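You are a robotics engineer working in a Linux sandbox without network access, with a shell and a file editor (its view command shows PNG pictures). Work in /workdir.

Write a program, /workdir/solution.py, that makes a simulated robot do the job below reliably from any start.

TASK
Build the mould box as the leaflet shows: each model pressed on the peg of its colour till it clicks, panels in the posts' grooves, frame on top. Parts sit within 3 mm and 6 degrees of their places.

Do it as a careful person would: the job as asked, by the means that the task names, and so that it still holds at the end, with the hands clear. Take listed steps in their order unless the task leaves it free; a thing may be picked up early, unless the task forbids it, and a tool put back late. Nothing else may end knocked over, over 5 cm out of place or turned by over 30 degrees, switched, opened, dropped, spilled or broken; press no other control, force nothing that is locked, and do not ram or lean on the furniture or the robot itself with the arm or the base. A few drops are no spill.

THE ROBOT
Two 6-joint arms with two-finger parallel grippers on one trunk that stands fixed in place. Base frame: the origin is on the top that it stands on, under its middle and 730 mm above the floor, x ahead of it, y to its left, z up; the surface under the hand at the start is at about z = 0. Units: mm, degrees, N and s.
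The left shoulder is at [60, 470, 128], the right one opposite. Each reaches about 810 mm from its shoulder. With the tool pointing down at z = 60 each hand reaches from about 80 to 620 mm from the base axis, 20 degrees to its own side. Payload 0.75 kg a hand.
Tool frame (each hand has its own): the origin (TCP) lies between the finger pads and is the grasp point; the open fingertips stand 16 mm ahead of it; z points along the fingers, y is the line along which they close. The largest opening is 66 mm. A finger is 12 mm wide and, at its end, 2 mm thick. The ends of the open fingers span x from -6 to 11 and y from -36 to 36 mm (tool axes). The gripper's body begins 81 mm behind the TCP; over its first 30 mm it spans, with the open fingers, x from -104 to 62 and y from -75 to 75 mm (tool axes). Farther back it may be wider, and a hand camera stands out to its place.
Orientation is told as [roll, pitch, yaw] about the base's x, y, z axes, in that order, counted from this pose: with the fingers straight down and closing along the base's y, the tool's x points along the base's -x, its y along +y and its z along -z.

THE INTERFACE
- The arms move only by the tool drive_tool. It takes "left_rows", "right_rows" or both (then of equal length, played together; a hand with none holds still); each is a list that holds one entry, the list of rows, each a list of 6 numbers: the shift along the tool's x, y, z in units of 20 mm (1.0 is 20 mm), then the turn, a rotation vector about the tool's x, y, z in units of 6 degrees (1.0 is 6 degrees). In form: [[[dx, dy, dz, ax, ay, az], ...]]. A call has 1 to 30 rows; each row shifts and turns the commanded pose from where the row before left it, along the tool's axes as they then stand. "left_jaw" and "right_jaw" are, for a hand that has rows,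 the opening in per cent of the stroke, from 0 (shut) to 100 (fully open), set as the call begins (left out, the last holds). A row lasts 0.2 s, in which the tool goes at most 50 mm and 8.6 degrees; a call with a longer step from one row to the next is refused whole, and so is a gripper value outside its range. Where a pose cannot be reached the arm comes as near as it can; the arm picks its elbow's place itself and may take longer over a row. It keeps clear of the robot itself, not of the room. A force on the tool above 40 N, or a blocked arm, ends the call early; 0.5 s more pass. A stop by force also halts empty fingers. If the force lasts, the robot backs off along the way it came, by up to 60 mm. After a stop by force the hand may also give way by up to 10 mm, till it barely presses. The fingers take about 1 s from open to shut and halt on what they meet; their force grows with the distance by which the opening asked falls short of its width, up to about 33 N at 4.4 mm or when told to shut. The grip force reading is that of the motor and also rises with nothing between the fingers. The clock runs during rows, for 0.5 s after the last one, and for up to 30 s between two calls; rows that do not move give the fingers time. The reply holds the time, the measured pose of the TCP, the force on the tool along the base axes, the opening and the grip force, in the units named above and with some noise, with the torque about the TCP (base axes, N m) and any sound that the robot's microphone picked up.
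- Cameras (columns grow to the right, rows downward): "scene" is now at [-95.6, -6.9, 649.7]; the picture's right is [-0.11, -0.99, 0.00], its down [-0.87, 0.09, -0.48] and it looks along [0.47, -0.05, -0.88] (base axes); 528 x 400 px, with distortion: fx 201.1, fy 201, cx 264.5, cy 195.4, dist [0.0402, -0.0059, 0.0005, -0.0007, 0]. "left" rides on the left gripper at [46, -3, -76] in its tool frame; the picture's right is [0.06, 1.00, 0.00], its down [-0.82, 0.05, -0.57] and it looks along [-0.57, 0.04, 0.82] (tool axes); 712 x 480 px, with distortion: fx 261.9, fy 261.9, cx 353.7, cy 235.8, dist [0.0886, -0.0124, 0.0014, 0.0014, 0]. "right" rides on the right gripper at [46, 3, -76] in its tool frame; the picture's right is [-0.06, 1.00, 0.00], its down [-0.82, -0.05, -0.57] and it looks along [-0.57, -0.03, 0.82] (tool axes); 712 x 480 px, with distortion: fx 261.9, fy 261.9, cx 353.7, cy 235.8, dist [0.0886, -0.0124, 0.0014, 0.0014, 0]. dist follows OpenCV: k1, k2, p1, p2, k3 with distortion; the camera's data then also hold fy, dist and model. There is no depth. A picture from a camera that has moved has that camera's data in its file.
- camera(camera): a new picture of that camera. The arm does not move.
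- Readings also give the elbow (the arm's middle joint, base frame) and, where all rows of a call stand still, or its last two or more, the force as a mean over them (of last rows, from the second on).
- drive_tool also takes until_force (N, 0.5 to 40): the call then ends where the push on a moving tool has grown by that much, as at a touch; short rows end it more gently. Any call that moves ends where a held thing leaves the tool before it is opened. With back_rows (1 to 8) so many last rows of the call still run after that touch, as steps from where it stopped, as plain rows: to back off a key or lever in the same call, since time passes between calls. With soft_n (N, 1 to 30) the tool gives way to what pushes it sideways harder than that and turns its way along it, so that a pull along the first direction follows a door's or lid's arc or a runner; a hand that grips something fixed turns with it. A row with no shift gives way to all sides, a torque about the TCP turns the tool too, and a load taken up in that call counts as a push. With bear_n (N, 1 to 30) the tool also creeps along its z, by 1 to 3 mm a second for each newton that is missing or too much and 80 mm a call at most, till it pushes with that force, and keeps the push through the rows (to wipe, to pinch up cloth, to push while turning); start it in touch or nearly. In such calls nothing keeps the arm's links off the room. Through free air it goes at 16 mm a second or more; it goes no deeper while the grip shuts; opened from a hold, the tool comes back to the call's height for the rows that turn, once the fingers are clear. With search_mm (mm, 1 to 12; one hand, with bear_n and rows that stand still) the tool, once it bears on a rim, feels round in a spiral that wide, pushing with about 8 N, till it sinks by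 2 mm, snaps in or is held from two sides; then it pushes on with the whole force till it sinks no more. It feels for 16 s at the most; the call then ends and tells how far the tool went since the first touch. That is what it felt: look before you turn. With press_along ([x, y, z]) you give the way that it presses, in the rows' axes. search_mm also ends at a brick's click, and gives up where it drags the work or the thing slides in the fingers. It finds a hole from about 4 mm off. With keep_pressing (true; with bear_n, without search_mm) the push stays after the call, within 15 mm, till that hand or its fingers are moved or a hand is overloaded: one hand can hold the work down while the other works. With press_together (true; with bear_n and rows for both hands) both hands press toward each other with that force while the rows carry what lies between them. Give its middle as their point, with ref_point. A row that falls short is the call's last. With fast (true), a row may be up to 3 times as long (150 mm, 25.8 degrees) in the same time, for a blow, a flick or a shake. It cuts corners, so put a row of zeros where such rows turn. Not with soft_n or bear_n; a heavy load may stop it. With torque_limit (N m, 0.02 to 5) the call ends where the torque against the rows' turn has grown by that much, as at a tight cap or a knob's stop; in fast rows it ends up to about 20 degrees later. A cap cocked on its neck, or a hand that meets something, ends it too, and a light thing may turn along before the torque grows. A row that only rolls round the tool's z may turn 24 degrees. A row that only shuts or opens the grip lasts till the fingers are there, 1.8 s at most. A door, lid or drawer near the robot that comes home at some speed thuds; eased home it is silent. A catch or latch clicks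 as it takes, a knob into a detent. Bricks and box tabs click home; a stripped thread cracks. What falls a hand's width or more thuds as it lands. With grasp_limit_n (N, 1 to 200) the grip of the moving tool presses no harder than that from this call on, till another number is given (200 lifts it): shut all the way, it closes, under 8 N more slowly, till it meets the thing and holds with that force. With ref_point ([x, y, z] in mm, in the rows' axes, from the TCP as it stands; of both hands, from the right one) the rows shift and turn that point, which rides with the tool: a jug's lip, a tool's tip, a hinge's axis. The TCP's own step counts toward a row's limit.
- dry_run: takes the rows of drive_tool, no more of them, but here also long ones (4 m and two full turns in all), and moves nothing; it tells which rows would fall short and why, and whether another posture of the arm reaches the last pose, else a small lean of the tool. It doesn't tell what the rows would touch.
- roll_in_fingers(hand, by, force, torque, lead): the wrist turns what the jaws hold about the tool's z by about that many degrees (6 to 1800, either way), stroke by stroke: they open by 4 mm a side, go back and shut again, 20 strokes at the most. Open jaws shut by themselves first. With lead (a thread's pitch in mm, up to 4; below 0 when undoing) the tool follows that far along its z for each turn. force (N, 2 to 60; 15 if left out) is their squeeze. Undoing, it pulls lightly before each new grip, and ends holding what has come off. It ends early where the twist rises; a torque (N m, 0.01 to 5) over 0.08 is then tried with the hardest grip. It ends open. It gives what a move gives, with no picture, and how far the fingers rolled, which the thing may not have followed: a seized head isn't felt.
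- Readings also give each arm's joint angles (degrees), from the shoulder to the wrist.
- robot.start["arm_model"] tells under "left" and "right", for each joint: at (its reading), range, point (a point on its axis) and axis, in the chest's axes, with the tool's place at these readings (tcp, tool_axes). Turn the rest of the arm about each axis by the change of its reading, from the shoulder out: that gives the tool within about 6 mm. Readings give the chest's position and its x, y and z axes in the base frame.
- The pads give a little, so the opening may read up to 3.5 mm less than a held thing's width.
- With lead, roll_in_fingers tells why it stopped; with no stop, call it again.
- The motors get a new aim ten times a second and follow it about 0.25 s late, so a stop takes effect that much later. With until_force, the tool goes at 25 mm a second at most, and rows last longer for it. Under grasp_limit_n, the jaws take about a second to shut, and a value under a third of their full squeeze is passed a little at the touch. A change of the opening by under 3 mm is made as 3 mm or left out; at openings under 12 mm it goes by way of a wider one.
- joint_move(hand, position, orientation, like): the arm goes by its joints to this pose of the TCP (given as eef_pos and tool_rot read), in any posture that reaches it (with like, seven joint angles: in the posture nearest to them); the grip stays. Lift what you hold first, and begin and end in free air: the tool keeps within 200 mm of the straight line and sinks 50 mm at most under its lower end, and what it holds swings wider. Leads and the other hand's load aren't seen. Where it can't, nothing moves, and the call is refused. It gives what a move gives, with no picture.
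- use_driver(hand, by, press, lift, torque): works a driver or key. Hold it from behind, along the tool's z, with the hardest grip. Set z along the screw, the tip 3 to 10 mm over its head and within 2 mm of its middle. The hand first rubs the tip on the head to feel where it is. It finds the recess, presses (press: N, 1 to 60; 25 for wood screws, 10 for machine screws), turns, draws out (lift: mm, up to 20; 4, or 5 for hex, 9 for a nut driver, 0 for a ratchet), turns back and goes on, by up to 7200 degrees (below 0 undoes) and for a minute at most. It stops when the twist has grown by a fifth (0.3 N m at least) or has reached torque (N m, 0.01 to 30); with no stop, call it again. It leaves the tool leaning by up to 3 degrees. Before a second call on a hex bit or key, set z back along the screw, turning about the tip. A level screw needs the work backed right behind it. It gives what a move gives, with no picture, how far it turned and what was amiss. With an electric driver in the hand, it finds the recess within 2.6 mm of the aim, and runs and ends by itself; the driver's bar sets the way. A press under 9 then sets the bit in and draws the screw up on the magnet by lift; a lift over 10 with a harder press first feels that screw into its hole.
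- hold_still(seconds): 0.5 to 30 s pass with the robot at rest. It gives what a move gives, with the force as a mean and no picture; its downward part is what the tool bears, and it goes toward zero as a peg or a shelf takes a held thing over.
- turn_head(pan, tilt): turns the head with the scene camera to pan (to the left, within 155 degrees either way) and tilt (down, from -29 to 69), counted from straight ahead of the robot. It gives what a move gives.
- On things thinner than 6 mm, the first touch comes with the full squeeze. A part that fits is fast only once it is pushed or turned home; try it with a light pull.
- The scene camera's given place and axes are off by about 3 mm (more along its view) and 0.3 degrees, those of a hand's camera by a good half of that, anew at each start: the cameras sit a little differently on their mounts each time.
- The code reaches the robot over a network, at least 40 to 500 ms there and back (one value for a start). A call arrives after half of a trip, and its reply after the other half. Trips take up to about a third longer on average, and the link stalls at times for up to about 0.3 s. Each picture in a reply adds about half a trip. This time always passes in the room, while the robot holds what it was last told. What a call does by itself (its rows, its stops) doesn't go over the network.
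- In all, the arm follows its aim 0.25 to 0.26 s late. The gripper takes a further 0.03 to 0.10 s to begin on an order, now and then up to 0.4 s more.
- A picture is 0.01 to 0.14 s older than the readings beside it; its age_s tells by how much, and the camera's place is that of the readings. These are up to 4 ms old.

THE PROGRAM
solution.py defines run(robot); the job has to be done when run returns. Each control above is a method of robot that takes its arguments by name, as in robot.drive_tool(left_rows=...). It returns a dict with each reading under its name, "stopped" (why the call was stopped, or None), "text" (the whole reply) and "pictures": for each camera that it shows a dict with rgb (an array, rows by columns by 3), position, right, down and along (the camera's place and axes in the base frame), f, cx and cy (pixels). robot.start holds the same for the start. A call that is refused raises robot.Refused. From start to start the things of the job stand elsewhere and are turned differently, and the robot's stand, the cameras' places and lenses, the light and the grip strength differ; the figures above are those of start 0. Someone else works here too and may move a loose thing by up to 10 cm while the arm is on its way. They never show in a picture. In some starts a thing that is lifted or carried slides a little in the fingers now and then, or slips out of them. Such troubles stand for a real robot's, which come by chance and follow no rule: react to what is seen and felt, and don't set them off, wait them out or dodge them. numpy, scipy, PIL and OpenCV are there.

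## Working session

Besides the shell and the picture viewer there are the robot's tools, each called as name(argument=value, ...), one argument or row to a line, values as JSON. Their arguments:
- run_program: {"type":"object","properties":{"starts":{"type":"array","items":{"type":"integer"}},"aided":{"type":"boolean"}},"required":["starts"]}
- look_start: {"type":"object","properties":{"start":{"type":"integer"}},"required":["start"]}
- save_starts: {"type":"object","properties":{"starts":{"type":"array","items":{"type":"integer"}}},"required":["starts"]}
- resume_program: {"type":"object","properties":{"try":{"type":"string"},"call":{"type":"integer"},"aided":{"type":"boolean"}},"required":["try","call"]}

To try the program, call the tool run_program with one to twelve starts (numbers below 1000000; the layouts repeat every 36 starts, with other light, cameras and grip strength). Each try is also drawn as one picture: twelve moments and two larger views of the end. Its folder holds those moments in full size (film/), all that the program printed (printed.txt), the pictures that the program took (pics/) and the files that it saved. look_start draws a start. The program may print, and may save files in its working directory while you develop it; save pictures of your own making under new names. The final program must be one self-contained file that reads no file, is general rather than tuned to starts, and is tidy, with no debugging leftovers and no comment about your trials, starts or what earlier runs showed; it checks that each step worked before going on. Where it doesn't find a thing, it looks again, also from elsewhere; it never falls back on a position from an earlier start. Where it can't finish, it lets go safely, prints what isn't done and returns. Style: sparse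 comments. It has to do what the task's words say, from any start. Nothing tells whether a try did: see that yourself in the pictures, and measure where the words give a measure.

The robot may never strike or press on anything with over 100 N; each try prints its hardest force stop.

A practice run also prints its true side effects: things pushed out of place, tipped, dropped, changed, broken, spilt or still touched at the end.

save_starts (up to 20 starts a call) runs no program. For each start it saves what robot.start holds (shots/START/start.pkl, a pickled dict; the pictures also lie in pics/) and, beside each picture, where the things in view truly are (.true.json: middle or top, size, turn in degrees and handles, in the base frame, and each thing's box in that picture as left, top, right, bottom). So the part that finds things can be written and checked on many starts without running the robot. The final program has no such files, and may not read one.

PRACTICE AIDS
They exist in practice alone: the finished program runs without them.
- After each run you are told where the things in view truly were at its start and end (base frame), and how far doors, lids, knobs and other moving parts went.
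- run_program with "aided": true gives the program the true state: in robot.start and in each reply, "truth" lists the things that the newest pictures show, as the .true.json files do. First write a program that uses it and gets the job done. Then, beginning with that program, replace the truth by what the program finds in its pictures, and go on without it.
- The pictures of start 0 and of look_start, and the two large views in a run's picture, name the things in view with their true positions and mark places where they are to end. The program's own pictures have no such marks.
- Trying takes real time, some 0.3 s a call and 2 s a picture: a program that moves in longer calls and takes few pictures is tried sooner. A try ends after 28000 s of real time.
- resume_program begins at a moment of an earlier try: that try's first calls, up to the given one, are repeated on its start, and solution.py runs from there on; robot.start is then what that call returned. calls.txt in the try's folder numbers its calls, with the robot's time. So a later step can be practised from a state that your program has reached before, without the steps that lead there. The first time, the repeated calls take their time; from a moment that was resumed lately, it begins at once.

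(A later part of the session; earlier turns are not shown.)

```bash
cd /workdir && cat src/f_*.py src/g_*.py
```

```text
# ---------------------------------------------------------------- the arms

PLAY = np.array([0.09, 1.08, 0.39, 0.11, 0.08, 0.07])  # degrees that a joint trails its command
SCATTER = np.array([0.07, 0.2, 0.16, 0.15, 0.13, 0.2])  # how far it ends from where it is sent
# degrees that a joint sags, per metre of lever of the elbow, the wrist, the TCP and a point beside it
SAG = np.array([[0, 0, 0, 0], [0.37, 1.83, 0.8, 0], [0, 1.46, 0.17, 0], [0, 0, 2.7, -0.7], [0, 0, 1.66, -0.43], [0, 0, 1.58, -1.58]])
STIFFNESS = np.array([43, 290, 230, 78, 37, 10])  # N m per radian
ROW = np.array([20, 20, 20, 6, 6, 6])


class Dropped(Trouble):
    """The part is no longer between the fingers."""


class Unreachable(Trouble):
    """The arm can't take a posture, which plans shun from then on."""

    def __init__(self, arm, q):
        super().__init__(f"the {arm.side} arm can't get there")
        arm.shunned.append(q)


def eased(count):
    t = np.linspace(0, 1, count + 1)[1:]
    return 0.35 * t + 0.65 * t * t * (3 - 2 * t)


class Arm:
    """One arm. Its joints read with offsets and trail their commands; q and T are its true posture and tool pose."""

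    def __init__(self, robot, side):
        self.robot, self.side, self.sign = robot, side, 1 if side == "right" else -1
        self.offsets, self.bias, self.play = np.zeros(6), np.zeros(6), PLAY.copy()
        self.doubt = np.array([np.diag([0.004 + 0.03 * p * p, 0.02 * p * p]) for p in PLAY])
        self.held, self.opening, self.parked, self.calibrated = None, 66, False, False
        self.clicked, self.shunned = False, []
        self.take(robot.start)
        facing = (inv(self.T) @ camera_pose(robot.start["pictures"][side]))[:3, :3]
        self.mount = self.nominal_mount = pose(facing, (46.5, 2.8 * self.sign, -76))
        self.anchor()

    @property
    def q(self):
        return self.reading + self.offsets

    @property
    def T(self):
        return forward(self.sign, self.q)

    def take(self, reply):
        """Merges the told pose and the told joint angles into one reading."""
        R = Rotation.from_euler("xyz", reply[self.side + "_tool_rot"], degrees=True).as_matrix()
        self.told = pose(R, reply[self.side + "_eef_pos"]) @ DOWN
        q = np.delete(reply[self.side + "_joint angles"], 2)
        J, weight = jacobian(self.sign, q, self.told[:3, 3]), np.repeat([0.15, 0.2], 3)
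        miss = change(forward(self.sign, q), self.told)
        self.reading = q + np.linalg.solve(J.T @ (J * weight[:, None]) + np.eye(6), J.T @ (weight * miss))
        self.force = np.array(reply.get(self.side + "_mean force", reply[self.side + "_force"]))
        self.width = reply[self.side + "_grip_width"]
        self.clicked |= any(sound in str(reply.get("heard")) for sound in ("snap", "click"))

    def anchor(self):
        """Sets the robot's command to where the tool is, so that it is known."""
        self.command = inverse(self.sign, self.told)
        turned = Rotation.from_matrix((self.told @ DOWN)[:3, :3]).as_euler("xyz", degrees=True)
        self.take(self.robot.joint_move(hand=self.side, position=self.told[:3, 3].tolist(), orientation=turned.tolist()))

    def drive(self, commands, opening=None):
        rows, at = [], forward(self.sign, self.command)
        for command in commands:
            step = untwist(inv(at) @ forward(self.sign, command))
            count = int(max(norm(step[:3]) / 48, norm(step[3:]) / 8.4)) + 1
            for between in np.linspace(self.command, command, count + 1)[1:]:
                rows.append((untwist(inv(at) @ forward(self.sign, between)) / ROW).round(7).tolist())
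                at = forward(self.sign, between)
            self.command = command
        self.opening = self.opening if opening is None else opening
        jaw = {} if opening is None else {self.side + "_jaw": float(opening / 0.66)}
        for first in range(0, len(rows), 30):
            reply = self.robot.drive_tool(**{self.side + "_rows": [rows[first:first + 30]]}, **jaw)
            self.take(reply)
            jaw = {}
            trace(self, reply, len(rows))  # DBG
            if reply["stopped"]:
                self.command = inverse(self.sign, self.told)
            elif "out of reach" in reply["text"]:
                self.anchor()
                raise Unreachable(self, commands[-1] + self.offsets)
            if self.held and self.width < 0.4 * self.held.gripped:
                raise Dropped(f"the {self.held.kind.name} slipped out of the fingers")
            if reply["stopped"]:
                raise Trouble(f"the {self.side} arm was stopped: {reply['stopped']}")

    def holding(self, q):
        """The command that keeps a posture, in the middle of each joint's play."""
        _, _, elbow, _, wrist, tool = links(self.sign, q)
        levers = [np.degrees(jacobian(self.sign, q, T[:3, 3])[2]) / 1000 for T in (elbow, wrist, tool, tool @ shift(100))]
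        return q - self.offsets + self.bias + (SAG.T * levers).sum(0)

    def send(self, postures, opening=None, free=True, bend=0.0):
        """Passes through the postures with each joint led by its play, and takes the lead back at the end."""
        commands, way, steps = [], np.zeros(6), np.diff([self.q, *postures], axis=0)
        if within_limits(np.array(postures)).min() < min(within_limits(self.q), -6) - 0.5:
            raise Unreachable(self, postures[-1])
        for posture, step in zip(postures, steps):
            way = np.where(abs(step) > 2e-3, np.sign(step), way)
            commands.append(self.holding(posture) + way * self.play + bend)
        last = commands[-1]
        self.drive(commands + [last, last, last - way * self.play], opening)
        lags(self, last - self.reading, way, steps, free, posture)  # DBG
        if free:
            self.learn(posture - self.q, way, steps)

    def learn(self, short, way, steps):
        """Corrects each joint's sag and play by how far it fell short."""
        gone = abs(steps.sum(0))
        for j in np.flatnonzero(way):
            doubt = self.doubt[j] + np.diag([1, 0.25]) * (0.1 + PLAY[j]) ** 2 * (0.002 + min(norm(gone), 60) / 3000)
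            H = np.array([1, way[j]])
            gain = doubt @ H / (H @ doubt @ H + (0.08 + SCATTER[j]) ** 2 + (0.06 * steps[-1, j]) ** 2)
            self.doubt[j] = doubt - np.outer(gain, H @ doubt)
            self.bias[j], self.play[j] = np.array([self.bias[j], self.play[j]]) + gain * np.clip(short[j], -0.6, 0.6)
        self.play = np.clip(self.play, 0.3 * PLAY, 2 * PLAY)

    def jaws(self, opening):
        self.drive([self.command], opening)

    def follow(self, legs, opening=None):
        """Goes along each leg (postures), slowing at the corners."""
        postures = []
        for leg in legs:
            leg = np.vstack([np.linspace(a, b, 12, endpoint=False) for a, b in zip(leg, leg[1:])] + [leg[-1]])
            T = forward(self.sign, leg)
            turns = Rotation.from_matrix(T[1:, :3, :3] @ T[:-1, :3, :3].transpose(0, 2, 1)).magnitude()
            effort = np.maximum(norm(np.diff(T[:, :3, 3], axis=0), axis=1) / 30, np.degrees(turns) / 6.2)
            effort = np.r_[0, np.cumsum(np.maximum(effort, abs(np.diff(leg, axis=0)).max(1) / 7))]
            if effort[-1] > 0.05:
                postures += list(np.array([np.interp(eased(int(effort[-1]) + 2) * effort[-1], effort, joint) for joint in leg.T]).T)
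        self.send(postures or [self.q], opening)

    def bend(self, point, force):
        """How far each joint's spring has to be wound for a point of the tool to exert the force."""
        return np.degrees(np.degrees(force @ jacobian(self.sign, self.q, apply(self.T, point))[:3]) / 1000 / STIFFNESS)

    def glide(self, goals, point, pace=7, free=True, push=(0, 0, 0)):
        """Takes a point of the tool in straight lines through the places that the goals give it."""
        at, postures = shift(*point), []
        stops = [T @ at for T in [self.T, *goals]]
        for start, end in zip(stops, stops[1:]):
            whole = change(start, end)
            shares = eased(int(max(norm(whole[:3]) / pace, norm(whole[3:]) / 3)) + 1)
            postures += [inverse(self.sign, nudge(start, whole * t) @ inv(at)) for t in shares]
        self.send(postures, free=free, bend=self.bend(point, np.array(push)))

    def settle(self, goal, point, weight, tolerance):
        """Brings a point of the tool close to where the goal has it, sparing joints whose help isn't worth their play.

        weight: what a millimetre along, and a degree round, each of the world's axes counts for."""
        at, weight = shift(*point), np.array(weight)
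        for _ in range(4):
            miss = change(self.T @ at, goal @ at) * weight
            if norm(miss) < tolerance:
                break
            if norm(miss) > 5:
                self.glide([goal], point)
                continue
            J, options = jacobian(self.sign, self.q, apply(self.T, point)) * weight[:, None], []
            for used in itertools.product((1, 0), repeat=6):
                A = J * used
                step, risk = np.linalg.solve(A.T @ A + 1e-3 * np.eye(6), A.T @ miss), SCATTER * norm(A, axis=0)
                options.append((norm(miss - A @ step) ** 2 + risk @ risk + 0.02 * step @ step, step))
            step = min(options, key=lambda option: option[0])[1]
            if not step.any():
                break
            self.send([self.q + step])

    def bear(self, point, force):
        self.glide([shift(z=-0.5) @ self.T], point, free=False, push=(0, 0, -force))

    def relax(self):
        self.send([self.q], free=False)


def calibration(arm, sightings, marks):
    """Joint offsets, the camera's seat and the marks' places that best explain what the hand's camera saw."""

    def unpack(x):
        places = {mark: nudge(T, np.r_[d[:3], 0, 0, d[3]]) for (mark, T), d in zip(marks.items(), x[12:].reshape(-1, 4))}
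        return x[:6], arm.nominal_mount @ twist(x[6:12]), places

    def misses(x):
        offsets, mount, places = unpack(x)
        return np.concatenate([weight @ change(forward(arm.sign, reading + offsets) @ mount @ seen, places[mark])
                               for mark, reading, seen, weight in sightings] + [x / spread])

    spread = np.r_[2, 2, 2, 3, 3, 4, 1.5, 1.5, 2.2, 0.3, 0.3, 0.3, np.tile([4, 4, 0.4, 1.5], len(marks))]
    solved = least_squares(misses, np.zeros(len(spread)), x_scale=spread, loss="soft_l1", f_scale=2, max_nfev=40)
    return *unpack(solved.x), norm(solved.fun[:6 * len(sightings)].reshape(-1, 6), axis=1)


# ---------------------------------------------------------------- knowing where things are

AREA = (-50, 570, -500, 455)
SURE, FAIR = 0.55, 0.42  # shares of a shape's edges that a picture has to show
RESTING = (15, 15, 1.2, 0.6, 0.6, 15)
UNCALIBRATED = (20, 20, 15, 4, 4, 6)
OWN_BULK = [corners_of(piece) for piece in PLINTHS + MAST]


class Lost(Trouble):
    """A thing isn't where it was last seen."""


class Thing:
    """A thing on the table, or on its holder: the base, the slotted block or an arm."""

    def __init__(self, kind, T, holder=None):
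        self.kind, self.seat, self.studied, self.gripped = kind, None, False, 0.0
        self.put(T, holder)

    def put(self, T, holder=None):
        self.holder, self.local = holder, T if holder is None else inv(holder.T) @ T

    @property
    def T(self):
        return self.local if self.holder is None else self.holder.T @ self.local

    @property
    def middle(self):
        return apply(self.T, self.kind.shape.middle)


def aligned(kind, T, like):
    """Of the poses that look the same as T, the one nearest to like."""
    poses = T @ (kind.same if len(kind.shape.lines) else rz(np.arange(360)))
    return poses[np.einsum("kij,ij,i->k", poses[:, :3, :3], like[:3, :3], [1, 1, 20]).argmax()]


class Table:
    """The things on the table, as far as the cameras have shown them."""

    def __init__(self, robot):
        self.robot, self.things, self.phantoms = robot, [], []
        self.whites = {name: white_of(picture) for name, picture in robot.start["pictures"].items()}
        self.arms = [Arm(robot, "right"), Arm(robot, "left")]

    def of_kind(self, kind):
        return [thing for thing in self.things if thing.kind is kind]

    @property
    def base(self):
        return self.of_kind(BASE)[0]

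    def assembly(self, thing):
        """The shape of the thing with all that sits on it, and those things."""
        riders = [other for other in self.things if other.holder is thing]
        if not riders:
            return thing.kind.shape, [thing]
        return Group([(thing.kind.shape, np.eye(4))] + [(other.kind.shape, other.local) for other in riders]), [thing] + riders

    def picture(self, camera):
        return self.robot.camera(camera=camera)["pictures"][camera]

    def furnish(self, view, arms):
        view.blockers = [(arm, finger_shape(arm.width), arm.T) for arm in arms]
        view.blockers += [(thing, thing.kind.shape, thing.T) for thing in self.things]
        return view

    def overview(self):
        picture = self.picture("scene")
        return self.furnish(View(picture, camera_pose(picture), self.whites["scene"]), self.arms)

    def look(self, arm):
        picture = self.picture(arm.side)
        return self.furnish(View(picture, arm.T @ arm.mount, self.whites[arm.side]), [arm])

    def covered(self, view, but):
        """What of the picture is taken up by the robot and by other known things."""
        hulls = [apply(T, hull) for owner, shape, T in view.blockers if owner not in but for hull in shape.hulls]
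        balls = []
        for arm in self.arms:
            balls += [*np.c_[arm_balls(arm.sign, arm.q)], *np.c_[apply(arm.T, BODY[:, :3]), BODY[:, 3]]]
        ahead = [ball for ball in balls if (ball[:3] - view.T[:3, 3]) @ view.T[:3, 2] > 2.5 * ball[3] + 40]
        return view.cover(hulls + OWN_BULK, ahead)

    def candidates(self, view, kind, but, area=AREA):
        return view.spots(*kind.patch, area, self.covered(view, but))

    def locate(self, view, thing, place, rests, slack=RESTING):
        """The best fit of the thing lying about that place, turned any way."""
        shape, but = self.assembly(thing)
        size = norm(thing.kind.shape.high[:2]) if thing.kind in (BASE, RACK, FRAME, LONG, SHORT) else 18
        step = np.clip(170 * view.scale(np.r_[place, 20]) / size, 4, 12)
        poses = [shift(*place) @ rz(a) @ rest for rest in rests for a in np.arange(0, 360, step)]
        found = track(view, shape, poses, 6 + 0.3 * thing.kind.patch[1], slack, but)
        twins = [about(apply(found.T, shape.middle), rz(a)) @ found.T for a in (90, 180, 270)]
        found = best_of([found] + [track(view, shape, [T], 3, slack, but) for T in twins if found.length])
        if thing.kind is BASE:
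            red, yellow = (view.tint(c, apply(found.T, [(x, y, 2) for x in (-38, 38) for y in (-6, 6)])) for c in ("red", "yellow"))
            if (red - yellow) @ [1, 1, -1, -1] < 0:
                found.T = found.T @ rz(180)
        return found

    def seek(self, view, thing, span=9, slack=RESTING):
        """The thing in a hand's picture: where it was, or else anywhere near."""
        (shape, but), kind, found = self.assembly(thing), thing.kind, Fit(thing.T)
        if thing.studied:
            poses = [about(thing.middle, rz(a)) @ thing.T for a in (0, -3, 3, -6, 6)]
            found = track(view, shape, poses, span, slack, but)
        x, y, _ = thing.middle
        for rests in (kind.rests[:1], kind.rests[1:]):
            if found.share < SURE and rests and thing.holder is None:
                area = max(x - 140, AREA[0]), min(x + 140, AREA[1]), max(y - 140, AREA[2]), min(y + 140, AREA[3])
                places = [place for score, place in self.candidates(view, kind, but, area)[:3] if score > 0.06]
                if kind is POST:
                    others = [other.middle[:2] for other in self.of_kind(POST) if other is not thing]
                    places = [place for place in places if all(norm(place - other) > 20 for other in others)]
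                    places = sorted(places, key=lambda place: norm(place - (x, y)))[:2]
                found = best_of([found] + [self.locate(view, thing, place, rests, slack) for place in places])
        show(view, kind.name, shape, found, but)  # DBG
        if found.share < FAIR:
            raise Lost(f"the {kind.name} isn't where it was")
        found.T = aligned(kind, found.T, thing.T)
        return found

    def sight(self, view, thing):
        """Brings the thing's pose up to date; tells how far off that was."""
        holder, before = thing.holder, thing.T
        if holder:
            self.sight(view, holder)
            before = thing.T
            found = fit([view], thing.kind.shape, before, (1.5, 1.5, 0.7, 1, 1, 1), [thing])
            show(view, thing.kind.name, thing.kind.shape, found, [thing])  # DBG
            thing.put(found.T if found.share > FAIR else before, holder)
        else:
            thing.put(self.seek(view, thing).T)
        thing.studied = True
        return change(before, thing.T)

    def survey_large(self, view, kind):
        known = self.of_kind(kind)
        if known and known[0].holder:
            return
        thing = known[0] if known else Thing(kind, shift(x=-900))
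        if not known:
            self.things += [thing] + [Thing(panel, thing.T @ T, thing) for panel, T in SLOTS if kind is RACK]
        shape, but = self.assembly(thing)
        if kind is LEAFLET:
            found = track(view, shape, [shift(480, -40) @ rz(a) for a in range(-9, 10, 3)], 180, RESTING, self.things)
        else:
            places = [place for _, place in self.candidates(view, kind, but)[:3]]
            found = best_of(self.locate(view, thing, place, kind.rests) for place in places)
        show(view, kind.name, shape, found, but)  # DBG
        if found.share < 0.3:
            if not known:
                self.things = [other for other in self.things if other not in but]
        elif not known or norm(change(thing.T, aligned(kind, found.T, thing.T))) > 9:
            thing.put(levelled(found.T, kind.rests[0][2, 3]))
            thing.studied = True

    def survey_small(self, view, kind):
        loose = [thing for thing in self.of_kind(kind) if thing.holder is None]
        wanted = len(kind.seats) - len(self.of_kind(kind)) + len(loose)
        places = [place for score, place in self.candidates(view, kind, loose)
                  if score > 0.03 and all(norm(place - other) > 15 for other in self.phantoms)][:wanted]
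        note("spots", kind.name, [(round(float(s), 2), p) for s, p in self.candidates(view, kind, loose)[:wanted + 2]])  # DBG
        for thing in loose:
            near = [place for place in places if norm(place - thing.middle[:2]) < 16]
            if near:
                places = [place for place in places if place is not near[0]]
            else:
                self.things.remove(thing)
        self.things += [Thing(kind, shift(*place) @ kind.rests[0]) for place in places]

    def survey(self):
        view = self.overview()
        for kind in (LEAFLET, BASE, RACK, FRAME):
            self.survey_large(self.furnish(view, self.arms), kind)
        for kind in MODELS + [POST, LONG, SHORT]:
            self.survey_small(self.furnish(view, self.arms), kind)
        check(self)  # DBG

    def bulk(self, but=None):
        pieces = [piece for thing in self.things if thing is not but for piece in moved(thing.T, thing.kind.bulk)]
        if not self.of_kind(LEAFLET):
            pieces += [box(-100, 600, -500, 500, 0, 80)] + moved(shift(435) @ ry(26.5), [box(0, 200, -300, 400, 0, 310)])
        return MAST + SURROUNDINGS + pieces

    def space(self, arm, but=None):
        parked = box(190, 410, 385 * arm.sign, 555 * arm.sign, 200, 480)
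        return Space(arm.sign, self.bulk(but or arm.held) + [parked], arm.shunned)

    def free_spots(self, thing):
        """Places to set the thing down on the way, with a penalty for each."""
        kind, random = thing.kind, np.random.default_rng(len(self.phantoms))
        cells = np.array([(x, y, 20.0) for x in range(90, 480, 40) for y in range(-320, 330, 40)])
        gaps = Bulk(self.bulk(thing) + PLINTHS).gap(cells[:, None], norm(kind.shape.high[None, :2], axis=1))
        rests = [rz(a) @ kind.rests[0] for a in range(0, 360 // min(len(kind.same), 2) if kind not in MODELS else 360, 45)]
        aim = (thing.middle[:2] + self.base.middle[:2]) / 2
        spots = [(norm(cell[:2] - aim) / 300 + (40 - gap) / 30 + 0.3 * random.random(), shift(*cell[:2]) @ rest)
                 for cell, gap in zip(cells, gaps) if gap > 22 for rest in rests + [np.eye(4)] * (kind in MODELS)]
        return sorted(spots, key=lambda spot: spot[0])[:150]
```

```bash
cd /workdir && cat src/h_*.py src/i_*.py; cat dev/tail.py dev/build.py
```

```text
# ---------------------------------------------------------------- looking, taking and carrying

EVEN = (1, 1, 1, 0.5, 0.5, 0.5)
PADS = (PAD_MIDDLE, 0, 8)


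class Bench(Table):
    def travel(self, arm, goal, opening=None):
        space, load = self.space(arm), None
        widest = max(arm.opening, opening or 0)
        if arm.held:
            points = np.vstack([arm.held.kind.shape.lines[:, :3], arm.held.kind.shape.corners])
            points = apply(arm.held.local, points[::len(points) // 60 + 1])
            load, widest = np.c_[points, np.full(len(points), 2.0)], arm.held.gripped
        up, over = space.above(arm.T, widest, load), space.above(goal, widest, load)
        route = space.route(inverse(arm.sign, up), inverse(arm.sign, over), widest, load)
        arm.parked = False
        if opening is not None and opening > arm.opening:
            arm.follow([line(arm.sign, arm.T, up)])
            arm.follow([route, line(arm.sign, over, goal)], opening)
        else:
            arm.follow([line(arm.sign, arm.T, up), route, line(arm.sign, over, goal)], opening)

    def park(self, arm):
        if not arm.parked:
            self.travel(arm, shift(300, -470 * arm.sign, 220) @ DOWN)
            arm.parked = True

    def use(self, sign):
        arm, other = sorted(self.arms, key=lambda arm: arm.sign != sign)
        self.park(other)
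        return arm

    def look_round(self, tries=3):
        """Surveys the table with the arms out of the way, from other head angles too if something is missing."""
        for arm in self.arms:
            self.park(arm)
        for pan, tilt in [(0, 60), (-14, 52), (14, 67)][:tries]:
            self.robot.turn_head(pan=pan, tilt=tilt)
            self.survey()
            if all(len(self.of_kind(kind)) >= max(len(kind.seats), 1) for kind in [BASE, RACK, FRAME, POST] + MODELS):
                break

    def calibrate(self, arm, marks):
        """Learns the arm's joint offsets and its camera's seat from views of things whose shapes are known."""
        self.use(arm.sign)
        places, sightings, taken, space = {mark: mark.T for mark in marks}, [], [], self.space(arm)
        options = {mark: [option for distance in (115, 165) for option in
                          zip(*space.viewpoints(mark.middle, distance, (0, 18, 34, 48), 35))] for mark in marks}
        for mark in [marks[i] for i in (0, 0, 1, 1, 1, 0, 0, 0, 1, 1)]:
            if not options[mark]:
                continue

            def worth(option):
                T, q = option
                novelty = min([norm((q - other) * [0.7, 1, 1, 0.8, 1, 0.45]) for other in taken], default=T[2, 3] / 2)
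                return min(novelty, 110) - 0.12 * abs(q - arm.q).max() - 1.1 * max(0, angle_between(T[:3, 2], (0, 0, -1)) - 20)

            T, q = max(options[mark], key=worth)
            taken.append(q)
            self.travel(arm, T, 66)
            view = self.look(arm)
            try:
                found = self.seek(view, mark, 40 if len(sightings) < 2 else 20, UNCALIBRATED)
            except Lost:
                continue
            weight = inv(np.linalg.cholesky(found.spread + np.diag(np.repeat([0.3, 0.1], 3) ** 2)))
            sightings.append((mark, arm.reading, inv(view.T) @ found.T, weight))
            arm.offsets, arm.mount, solved, misses = calibration(arm, sightings, places)
            note("calibration", arm.side, mark.kind.name, arm.offsets, untwist(inv(arm.nominal_mount) @ arm.mount), misses, [T[:3, 3] for T in solved.values()])  # DBG
            for thing, T in solved.items():
                thing.put(T)
            if len(sightings) >= 7:
                break
        if len(sightings) < 5 or np.sort(misses)[-2] > 4:
            raise Lost(f"the {arm.side} arm's views don't agree")
        arm.calibrated = True

    def view_of(self, thing, shun, distance=75, arms=None):
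        """Brings a hand's camera to look at the thing, from another side than the postures in shun."""
        options = []
        for arm in arms or self.arms:
            target = thing.middle
            for T, q in zip(*self.space(arm).viewpoints(target, distance + thing.kind.shape.radius, (0, 18, 34, 48))):
                cost = angle_between(T[:3, 2], (0, 0, -1)) / 14 + abs(q[5]) / 120 + abs(q - arm.q).max() / 200 + arm.parked
                cost += norm(target[:2] - (60, -470 * arm.sign)) / 150 + max(0, 1 - within_limits(q) / 15)
                options.append((cost + sum(4 * (norm(q - other) < 70) for other in shun), arm, T, q))
        if not options:
            raise Lost(f"no hand can get a view of the {thing.kind.name}")
        _, arm, T, q = min(options, key=lambda option: option[0])
        shun.append(q)
        self.travel(self.use(arm.sign), T, 66)
        return self.look(arm)

    def study(self, thing):
        shun = []
        for _ in range(2):
            try:
                return self.sight(self.view_of(thing, shun), thing)
            except Lost as trouble:
                failure = trouble
        self.phantoms.append(thing.middle[:2])
        self.things.remove(thing)
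        raise failure

    def plan(self, thing):
        kind, arm, spots = thing.kind, thing.holder, self.free_spots(thing)
        seats = {i: self.base.T @ T for i, T in enumerate(kind.seats) if all(other.seat != i for other in self.of_kind(kind))}
        present = [thing.grip.altered(T=inv(thing.local))] if arm in self.arms else []
        for grips in (kind.grips, kind.makeshifts):
            planner = Planner(kind, [self.space(each, thing) for each in self.arms], grips + present)
            source = planner.holding(arm.sign, thing.T) if present else planner.table(thing.T, 40)
            carry = planner.plan(thing.T, source, seats, spots)
            note("plan", kind.name, carry.cost, carry.sign, carry.seat, carry.goal[:3, 3], "lean", angle_between((thing.T @ carry.hold)[:3, 2], (0, 0, -1)), angle_between((carry.goal @ carry.hold)[:3, 2], (0, 0, -1)))  # DBG
            if np.isfinite(carry.cost):
                return carry
        raise Trouble(f"no way to bring the {kind.name} to its place")

    def pick(self, thing, carry):
        arm, before, kind = self.use(carry.sign), thing.T, thing.kind
        self.travel(arm, before @ carry.hold @ BACKED, carry.grip.opening)
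        view = self.look(arm)
        if norm(self.sight(view, thing)[:3]) < 5 and kind in MODELS:
            thing.put(fit([view], kind.shape, thing.T, (1, 1, 0.8, 0.6, 0.6, 2), [thing], before).T, thing.holder)
        goal = thing.T @ carry.hold
        off = change(before @ carry.hold, goal)
        if norm(off[:3]) > 12 or norm(off[3:]) > 12:
            raise Trouble(f"the {kind.name} has moved")
        arm.glide([goal @ shift(z=-7)], PADS, pace=10)
        arm.settle(goal, PADS, EVEN, 0.9)
        arm.jaws(0)
        note("gripped", arm.width, carry.grip.width, untwist(inv(goal) @ arm.T))  # DBG
        if abs(arm.width + 1.2 - carry.grip.width) > 3.5:
            arm.jaws(carry.grip.opening)
            thing.studied = thing.holder is not None
            raise Trouble(f"the fingers missed the {kind.name}")
        slid = untwist(inv(arm.T) @ goal) * [1, 0, 1, 0, 1, 0]
        thing.holder, thing.local, thing.gripped, thing.grip = arm, twist(slid) @ inv(carry.hold), arm.width, carry.grip
        arm.held, thing.taken, thing.seat = thing, thing.local, None
        arm.glide([shift(z=24) @ arm.T], PADS, pace=6)
        return arm

    def check_hold(self, view, arm):
        """Measures how the part sits in the fingers; tells by how many degrees it has swung."""
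        thing, own = arm.held, view.in_hand(arm.T)
        slack = (0.5, 1, 0.5, 1, 0.5, 1) if thing.kind in (LONG, SHORT) else (1.5, 1, 1, 1, 2, 1)
        found, slid = refit_held(own, thing.kind.shape, thing.local, thing.taken, slack, [thing])
        swung = untwist(found.T @ inv(thing.local))[4]
        show(own, "held " + thing.kind.name, thing.kind.shape, found, [thing], apply(found.T, thing.kind.shape.middle) - apply(thing.local, thing.kind.shape.middle), untwist(found.T @ inv(thing.local))[3:], "SLID" * slid)  # DBG
        if found.share > 0.2:
            thing.local, thing.taken = found.T, found.T if slid else thing.taken
        self.furnish(view, [arm])
        return swung

    def lead(self, arm, poses, **how):
        """Takes the held part through the poses."""
        local = arm.held.local
        arm.glide([T @ inv(local) for T in poses], local[:3, 3], **how)

    def bring(self, arm, T, tolerance=1.0):
        local = arm.held.local
        arm.settle(T @ inv(local), local[:3, 3], arm.held.kind.weight, tolerance)

    def let_go(self, arm, T, holder=None):
        thing, arm.held = arm.held, None
        thing.put(T, holder)
        arm.relax()
        arm.jaws(thing.grip.opening)
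        arm.glide([shift(z=34) @ arm.T], PADS, pace=9)

    def set_down(self, arm, goal):
        thing = arm.held
        self.travel(arm, shift(z=22) @ goal @ inv(thing.local))
        self.check_hold(self.look(arm), arm)
        self.bring(arm, shift(z=5) @ goal)
        self.lead(arm, [shift(z=-3) @ goal], pace=2.5, free=False)
        note("set down", change(goal, thing.T), arm.force)  # DBG
        self.let_go(arm, goal)
        self.sight(self.look(arm), thing)
# ---------------------------------------------------------------- the job

def on_corner(corner, inset, z, tilt):
    """A post leaning over one corner of its foot, with that corner so far inside the socket's."""
    across = np.array([*corner, 0.0])
    return shift(*(11.5 - inset) * across[:2], z) @ twist(np.r_[0, 0, 0, np.cross((0, 0, tilt), across) / norm(across)]) @ shift(*-11 * across)


def on_end(half, beyond, y, z, drop):
    """A panel with its end at half lower by drop than the other, and so far beyond its place."""
    return shift(half + np.sign(half) * beyond, y, z) @ ry(np.degrees(np.arcsin(drop / 2 / half))) @ shift(-half)


class Job(Bench):
    def see_base(self, view):
        """The base's pose as this picture has it, which also takes up what the calibration leaves."""
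        base, slack = self.base, (4, 4, 1.5, 0.5, 0.5, 1.5)
        shape, but = self.assembly(base)
        found = best_of([fit([view], shape, base.T, slack, but), track(view, shape, [base.T], 8, slack, but)])
        show(view, "base", shape, found, but, change(base.T, found.T))  # DBG
        if found.share < FAIR:
            raise Lost("the base isn't where it was")
        base.put(levelled(found.T, BASE_TOP))
        return found.T

    def see_seat(self, arm, place):
        view = self.look(arm)
        self.check_hold(view, arm)
        return self.see_base(view) @ place

    def handiest(self, arm, options, poses_of):
        """The options that the arm can carry out, the easiest first."""
        space, thing = self.space(arm), arm.held
        costs = [space.rate(np.array(poses_of(option)) @ inv(thing.local), thing.grip.width, 0).max() for option in options]
        note("handiest", np.array(costs))  # DBG
        return [options[i] for i in np.argsort(costs) if np.isfinite(costs[i])]

    def enter_straight(self, arm, seat, attempt):
        """Straight down, then round the place in light touches, till the tips of pegs or pins lead the part in."""
        thing, entry = arm.held, arm.held.kind.entry
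        aims = [shift(*rz(137.5 * k)[:2, 0] * 0.5 * k ** 0.5) @ seat for k in range(attempt, attempt + 9, 2)]
        self.bring(arm, shift(z=entry + 4) @ aims[0], 0.9)
        note("hover", change(seat, arm.held.T))  # DBG
        for aim in aims:
            self.lead(arm, [shift(z=min(change(seat, thing.T)[2], entry) - 4.5) @ aim], pace=2.5, free=False)
            note("touch", change(seat, aim)[:2], change(seat, thing.T), arm.force)  # DBG
            if change(seat, thing.T)[2] < entry - 3:
                return self.lead(arm, [shift(*change(seat, thing.T)[:2], -1) @ seat], pace=2.5, free=False)

    def enter_socket(self, arm, seat, attempt):
        """A post dips one corner into the socket, slides into the socket's corner and rights itself there."""
        corners = self.handiest(arm, list(rectangle(1, 1)), lambda corner: [seat @ on_corner(corner, 0, 4, 10)])
        if not corners or attempt > 3:
            return self.enter_straight(arm, seat, attempt - 4 * bool(corners))
        corner = corners[attempt % min(len(corners), 2)]
        push = seat[:3, :2] @ corner * 0.6
        self.bring(arm, seat @ on_corner(corner, 2.2, SOCKET + 4, 10), 1.2)
        note("hover", corner, change(seat @ on_corner(corner, 2.2, SOCKET + 4, 10), arm.held.T))  # DBG
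        self.lead(arm, [seat @ on_corner(corner, 2.2, SOCKET - 7.5, 10)], pace=3, free=False)
        note("dipped", apply(inv(seat) @ arm.held.T, [*11 * corner, 0]) * [*corner, 1], arm.force)  # DBG
        self.lead(arm, [seat @ on_corner(corner, -1, 0.5, 9), seat @ on_corner(corner, -0.5, -1, 2)], pace=1.5, free=False, push=push)
        note("cornered", apply(inv(seat) @ arm.held.T, [*11 * corner, 0]) * [*corner, 1], arm.force)  # DBG
        self.lead(arm, [shift(z=-2) @ seat], pace=2, free=False)

    def enter_grooves(self, arm, seat, attempt):
        """A panel finds each groove from the side, where the posts give way, before it goes down."""
        thing = arm.held
        halves = [thing.kind.shape.high[0], thing.kind.shape.low[0]]
        halves = self.handiest(arm, halves, lambda half: [seat @ on_end(half, 0, 0, 45, 21)]) or halves
        half = halves[attempt % len(halves)]
        self.lead(arm, [seat @ on_end(half, -9, 0, 62, 21)])
        self.bring(arm, seat @ on_end(half, -9, 0, 45, 21), 1.2)
        note("hover", half, change(seat @ on_end(half, -9, 0, 45, 21), thing.T))  # DBG
        sweep = [(-2.5, 0, 45, 21), (-2, 2.5, 45, 21), (-1, -2.5, 45, 21), (1, 0, 45, 21), (6.5, 0, 46, 10), (7, 0, 45, 0)]
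        self.lead(arm, [seat @ on_end(half, *step) for step in sweep], pace=2.5, free=False)
        note("levelled", change(seat, thing.T), arm.force)  # DBG
        sweep = [(1, 0, 45, 0), (0.5, 2.5, 45, 0), (0, -2.5, 44, 0), (0, 0, 43, 0), (0, 0, 33, 0)]
        self.lead(arm, [seat @ on_end(half, *step) for step in sweep], pace=2.5, free=False)
        note("centred", change(seat, thing.T), arm.force)  # DBG
        if abs(self.check_hold(self.look(arm), arm)) < 4:
            self.lead(arm, [shift(z=-2) @ seat], pace=5, free=False)

    def press_home(self, arm, seat):
        thing = arm.held
        for force in (5, 10, 15, 20, 25) if thing.kind in MODELS else (4,):
            if arm.clicked or thing.kind not in MODELS and change(seat, thing.T)[2] < 1.2:
                break
            arm.bear(thing.local[:3, 3], force)
            note("bear", force, change(seat, thing.T), arm.force, arm.clicked)  # DBG

    def insert(self, arm, index):
        thing = arm.held
        kind, place = thing.kind, thing.kind.seats[index]
        enter = {POST: self.enter_socket, LONG: self.enter_grooves, SHORT: self.enter_grooves}.get(kind, self.enter_straight)
        self.travel(arm, shift(z=kind.entry + 20) @ self.base.T @ place @ inv(thing.local))
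        for attempt in range(7):
            checkpoint(self, kind)  # DBG
            seat = self.see_seat(arm, place)
            if not self.handiest(arm, [seat], lambda T: [T]):
                raise Trouble(f"the {kind.name} sits badly in the fingers")
            arm.clicked = False
            enter(arm, seat, attempt)
            note("entered", attempt, change(seat, thing.T), arm.force, arm.clicked)  # DBG
            if change(seat, thing.T)[2] < min(kind.entry - 2, 6) and not arm.clicked:
                self.press_home(arm, seat)
            if arm.clicked or change(seat, thing.T)[2] < 2.8:
                break
            self.lead(arm, [shift(z=kind.entry + 18 - change(seat, thing.T)[2]) @ thing.T], free=False)
        else:
            raise Trouble(f"the {kind.name} won't go into its place")
        thing.seat = index
        self.let_go(arm, self.base.T @ place, self.base)
        view = self.look(arm)
        seat = self.see_base(view) @ place
        found = fit([view], kind.shape, seat, (2, 2, 3, 3, 3, 3), [thing])
        show(view, "seated " + kind.name, kind.shape, found, [thing], change(seat, found.T))  # DBG

    def deliver(self, arm, carry):
        thing = arm.held
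        if carry.seat is None:
            return self.set_down(arm, carry.goal)
        seat = self.base.T @ thing.kind.seats[carry.seat]
        thing.local, thing.taken = (T @ inv(carry.goal) @ seat for T in (thing.local, thing.taken))
        self.insert(arm, carry.seat)

    def advance(self, kind):
        """Takes one part of this kind a step nearer to its seat."""
        waiting = [thing for thing in self.of_kind(kind) if thing.seat is None]
        if not waiting:
            raise Lost(f"no {kind.name} is in sight")
        thing = max(waiting, key=lambda thing: (thing.holder in self.arms, thing.studied and not thing.holder, abs(thing.middle[1])))
        if thing.holder in self.arms:
            return self.deliver(thing.holder, self.plan(thing))
        if not thing.studied and not thing.holder:
            self.study(thing)
        carry = self.plan(thing)
        self.deliver(self.pick(thing, carry), carry)

    def seated(self, kind):
        return sum(thing.seat is not None for thing in self.of_kind(kind))

    def prepare(self):
        self.look_round()
        for arm, kind in zip(self.arms, (FRAME, RACK)):
            for _ in range(3):
                if not arm.calibrated:
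                    try:
                        self.calibrate(arm, [self.base, self.of_kind(kind)[0]][::arm.sign])
                    except Lost as trouble:
                        print(trouble)
                        self.look_round()

    def build(self):
        if not resumed(self):  # DBG
          self.prepare()
        for kind in MODELS + [POST, LONG, SHORT, FRAME]:
            if kind.name.split()[0] in str(SKIP):  # DBG
                continue  # DBG
            for _ in range(6 + 3 * len(kind.seats)):
                if self.seated(kind) == len(kind.seats):
                    break
                checkpoint(self, kind)  # DBG
                try:
                    self.advance(kind)
                except Trouble as trouble:
                    print(trouble)
                    failed(self, trouble)  # DBG
                    if isinstance(trouble, Dropped):
                        for arm in self.arms:
                            if arm.held:
                                self.things.remove(arm.held)
                                arm.held = None
                    if isinstance(trouble, (Lost, Dropped)):
                        self.look_round()
        for arm in self.arms:
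            self.park(arm)


def run(robot):
    Job(robot).build()


# ======== development only
import os as _os, threading as _th, pickle as _pk, time as _tm, traceback as _tb
np.set_printoptions(precision=2, suppress=True, linewidth=200)
_S = dict(t=0.0, n=0, pic=0, truth=None, fails=0, log=None, shown=0)


def _fmt(a):
    if isinstance(a, float):
        return f"{a:.2f}"
    if isinstance(a, (list, tuple)):
        return "[" + ", ".join(map(_fmt, a)) + "]"
    return str(a)


def note(*a):
    if _S["log"] is None:
        _S["log"] = open("log.txt", "w")
    _S["log"].write(f"{_S['n']:4d} {_S['t']:6.1f} " + " ".join(map(_fmt, a)) + "\n")
    _S["log"].flush()


def trace(arm, reply, n):
    extra = [l for l in reply["text"].split("\n") if not any(l.startswith(k) for k in ("time", "left_", "right_", "left joints", "right joints", "chest", "head"))]
    note("   .", arm.side[0], n, arm.T[:3, 3].round(1), "F", arm.force, "w", arm.width, reply["stopped"] or "", *extra)


def lags(arm, lag, way, steps, free, posture):
    _pk.dump((arm.sign, _S["n"], arm.reading, lag, way, steps.sum(0), steps[-1], free, posture - arm.q, arm.bias.copy(), arm.play.copy(), arm.force), _S.setdefault("lags", None) or _S.__setitem__("lags", open("lags.pkl", "wb")) or _S["lags"])
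    _S["lags"].flush()
    note("   . short", posture - arm.q, "way", way.astype(int), "cart", change(arm.T, forward(arm.sign, posture)))


def show(view, name, shape, found, but, *more):
    _S["shown"] += 1
    note("fit", _S["shown"], name, found.share, round(found.length), found.T[:3, 3], *more)
    uv = view.edges(shape, found.T, but)[1] if found.length else np.zeros((0, 2))
    _pk.dump((_S["n"], _S["cam"], name, found.share, uv), open(f"fit{_S['shown']:03d}.pkl", "wb"))


def check(job):
    names = {"base": "mould base", "post": "corner post", "frame": "tie frame", "long panel": "long side panel", "short panel": "short side panel", "leaflet": "mould box leaflet"}
    out = []
    for thing in job.things:
        true = [t for t in _S["truth"] or [] if t["name"] in (names.get(thing.kind.name, thing.kind.name), "model " + thing.kind.name)]
        d = min([norm(np.array(t["centre"][:2]) - thing.middle[:2]) for t in true], default=-1)
        out.append(f"{thing.kind.name}{thing.middle.round()}{heading(thing.T[:3, 0]):.0f}:{d:.0f}")
    note("world", *out)


class _Stop(Exception):
    pass


_KINDS = {k.name: k for k in MODELS + [BASE, POST, FRAME, LEAFLET, LONG, SHORT, RACK]}


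class _Saver(_pk.Pickler):
    def persistent_id(self, o):
        if isinstance(o, Kind):
            return "kind:" + o.name
        if isinstance(o, _Spy):
            return "robot"
        if isinstance(o, type) and o in (Job, Arm, Thing, Grip):
            return "class:" + o.__name__

    def reducer_override(self, o):
        if isinstance(o, (Job, Arm, Thing, Grip)):
            return object.__new__, (type(o),), o.__dict__
        return NotImplemented


def _load(robot):
    class Loader(_pk.Unpickler):
        def persistent_load(self, key):
            return robot if key == "robot" else _KINDS[key[5:]] if key.startswith("kind") else globals()[key[6:]]
    path, n = RESUME.split(":")
    _S["n"] = int(n)
    job = Loader(open(f"/workdir/runs/{path}/state{n}.pkl", "rb")).load()
    job.robot = robot
    return job


def resumed(job):
    return RESUME is not None


def checkpoint(job, kind):
    note("==", kind.name)
    with open(f"state{_S['n']}.pkl", "wb") as f:
        _Saver(f).dump(job)
    if kind.name == STOP_AT:
        raise _Stop


def failed(job, trouble):
    note("!! TROUBLE", type(trouble).__name__, trouble)
    _S["fails"] += 1
    if _S["fails"] >= MAX_FAILS:
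        raise _Stop


class _Spy:
    def __init__(self, robot):
        self.robot, self.start, self.Refused = robot, robot.start, robot.Refused
        self.file = open("replies.pkl", "wb")
        _pk.dump(dict(robot.start), self.file)

    def __getattr__(self, name):
        def call(**k):
            reply = getattr(self.robot, name)(**k)
            _S["n"] += 1
            _S["t"] = reply.get("time", _S["t"])
            if name == "camera":
                _S["cam"] = k["camera"]
                _S["truth"] = reply.get("truth")
            light = dict(reply)
            light["pictures"] = {c: {**p, "rgb": None} for c, p in reply.get("pictures", {}).items()}
            _pk.dump((name, k, light), self.file)
            self.file.flush()
            return reply
        return call


_run = run


def run(robot):
    def bite():
        print("WATCHDOG", flush=True)
        _os._exit(3)
    timer = _th.Timer(WATCHDOG, bite)
    timer.daemon = True
    timer.start()
    began = _tm.time()
    try:
        _load(_Spy(robot)).build() if RESUME else _run(_Spy(robot))
    except _Stop:
        print("stopped early")
    except Exception:
        note(_tb.format_exc())
        print(_tb.format_exc()[-700:])
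    print("calls", _S["n"], "sim", _S["t"], "real", round(_tm.time() - began), "cpu", round(_tm.process_time()))
import sys,glob
# build.py final | build.py KEY=VALUE ...
text=''.join(open(f).read().rstrip('\n')+'\n\n\n' for f in sorted(glob.glob('/workdir/src/*.py'))).rstrip('\n')+'\n'
if sys.argv[1:]==['final']:
    text=''.join(l for l in text.splitlines(True) if not l.rstrip().endswith('# DBG')).replace('          self.prepare()','        self.prepare()')
else:
    o=dict(RESUME='None',SKIP='None',STOP_AT='None',MAX_FAILS='6',WATCHDOG='2400'); o.update(a.split('=') for a in sys.argv[1:])
    text+=open('/workdir/dev/tail.py').read()+''.join(f'{k} = {v if v.isdigit() or v=="None" else repr(v)}\n' for k,v in o.items())
open('/workdir/solution.py','w').write(text); compile(text,'solution.py','exec'); print(len(text.splitlines()),'lines')
```

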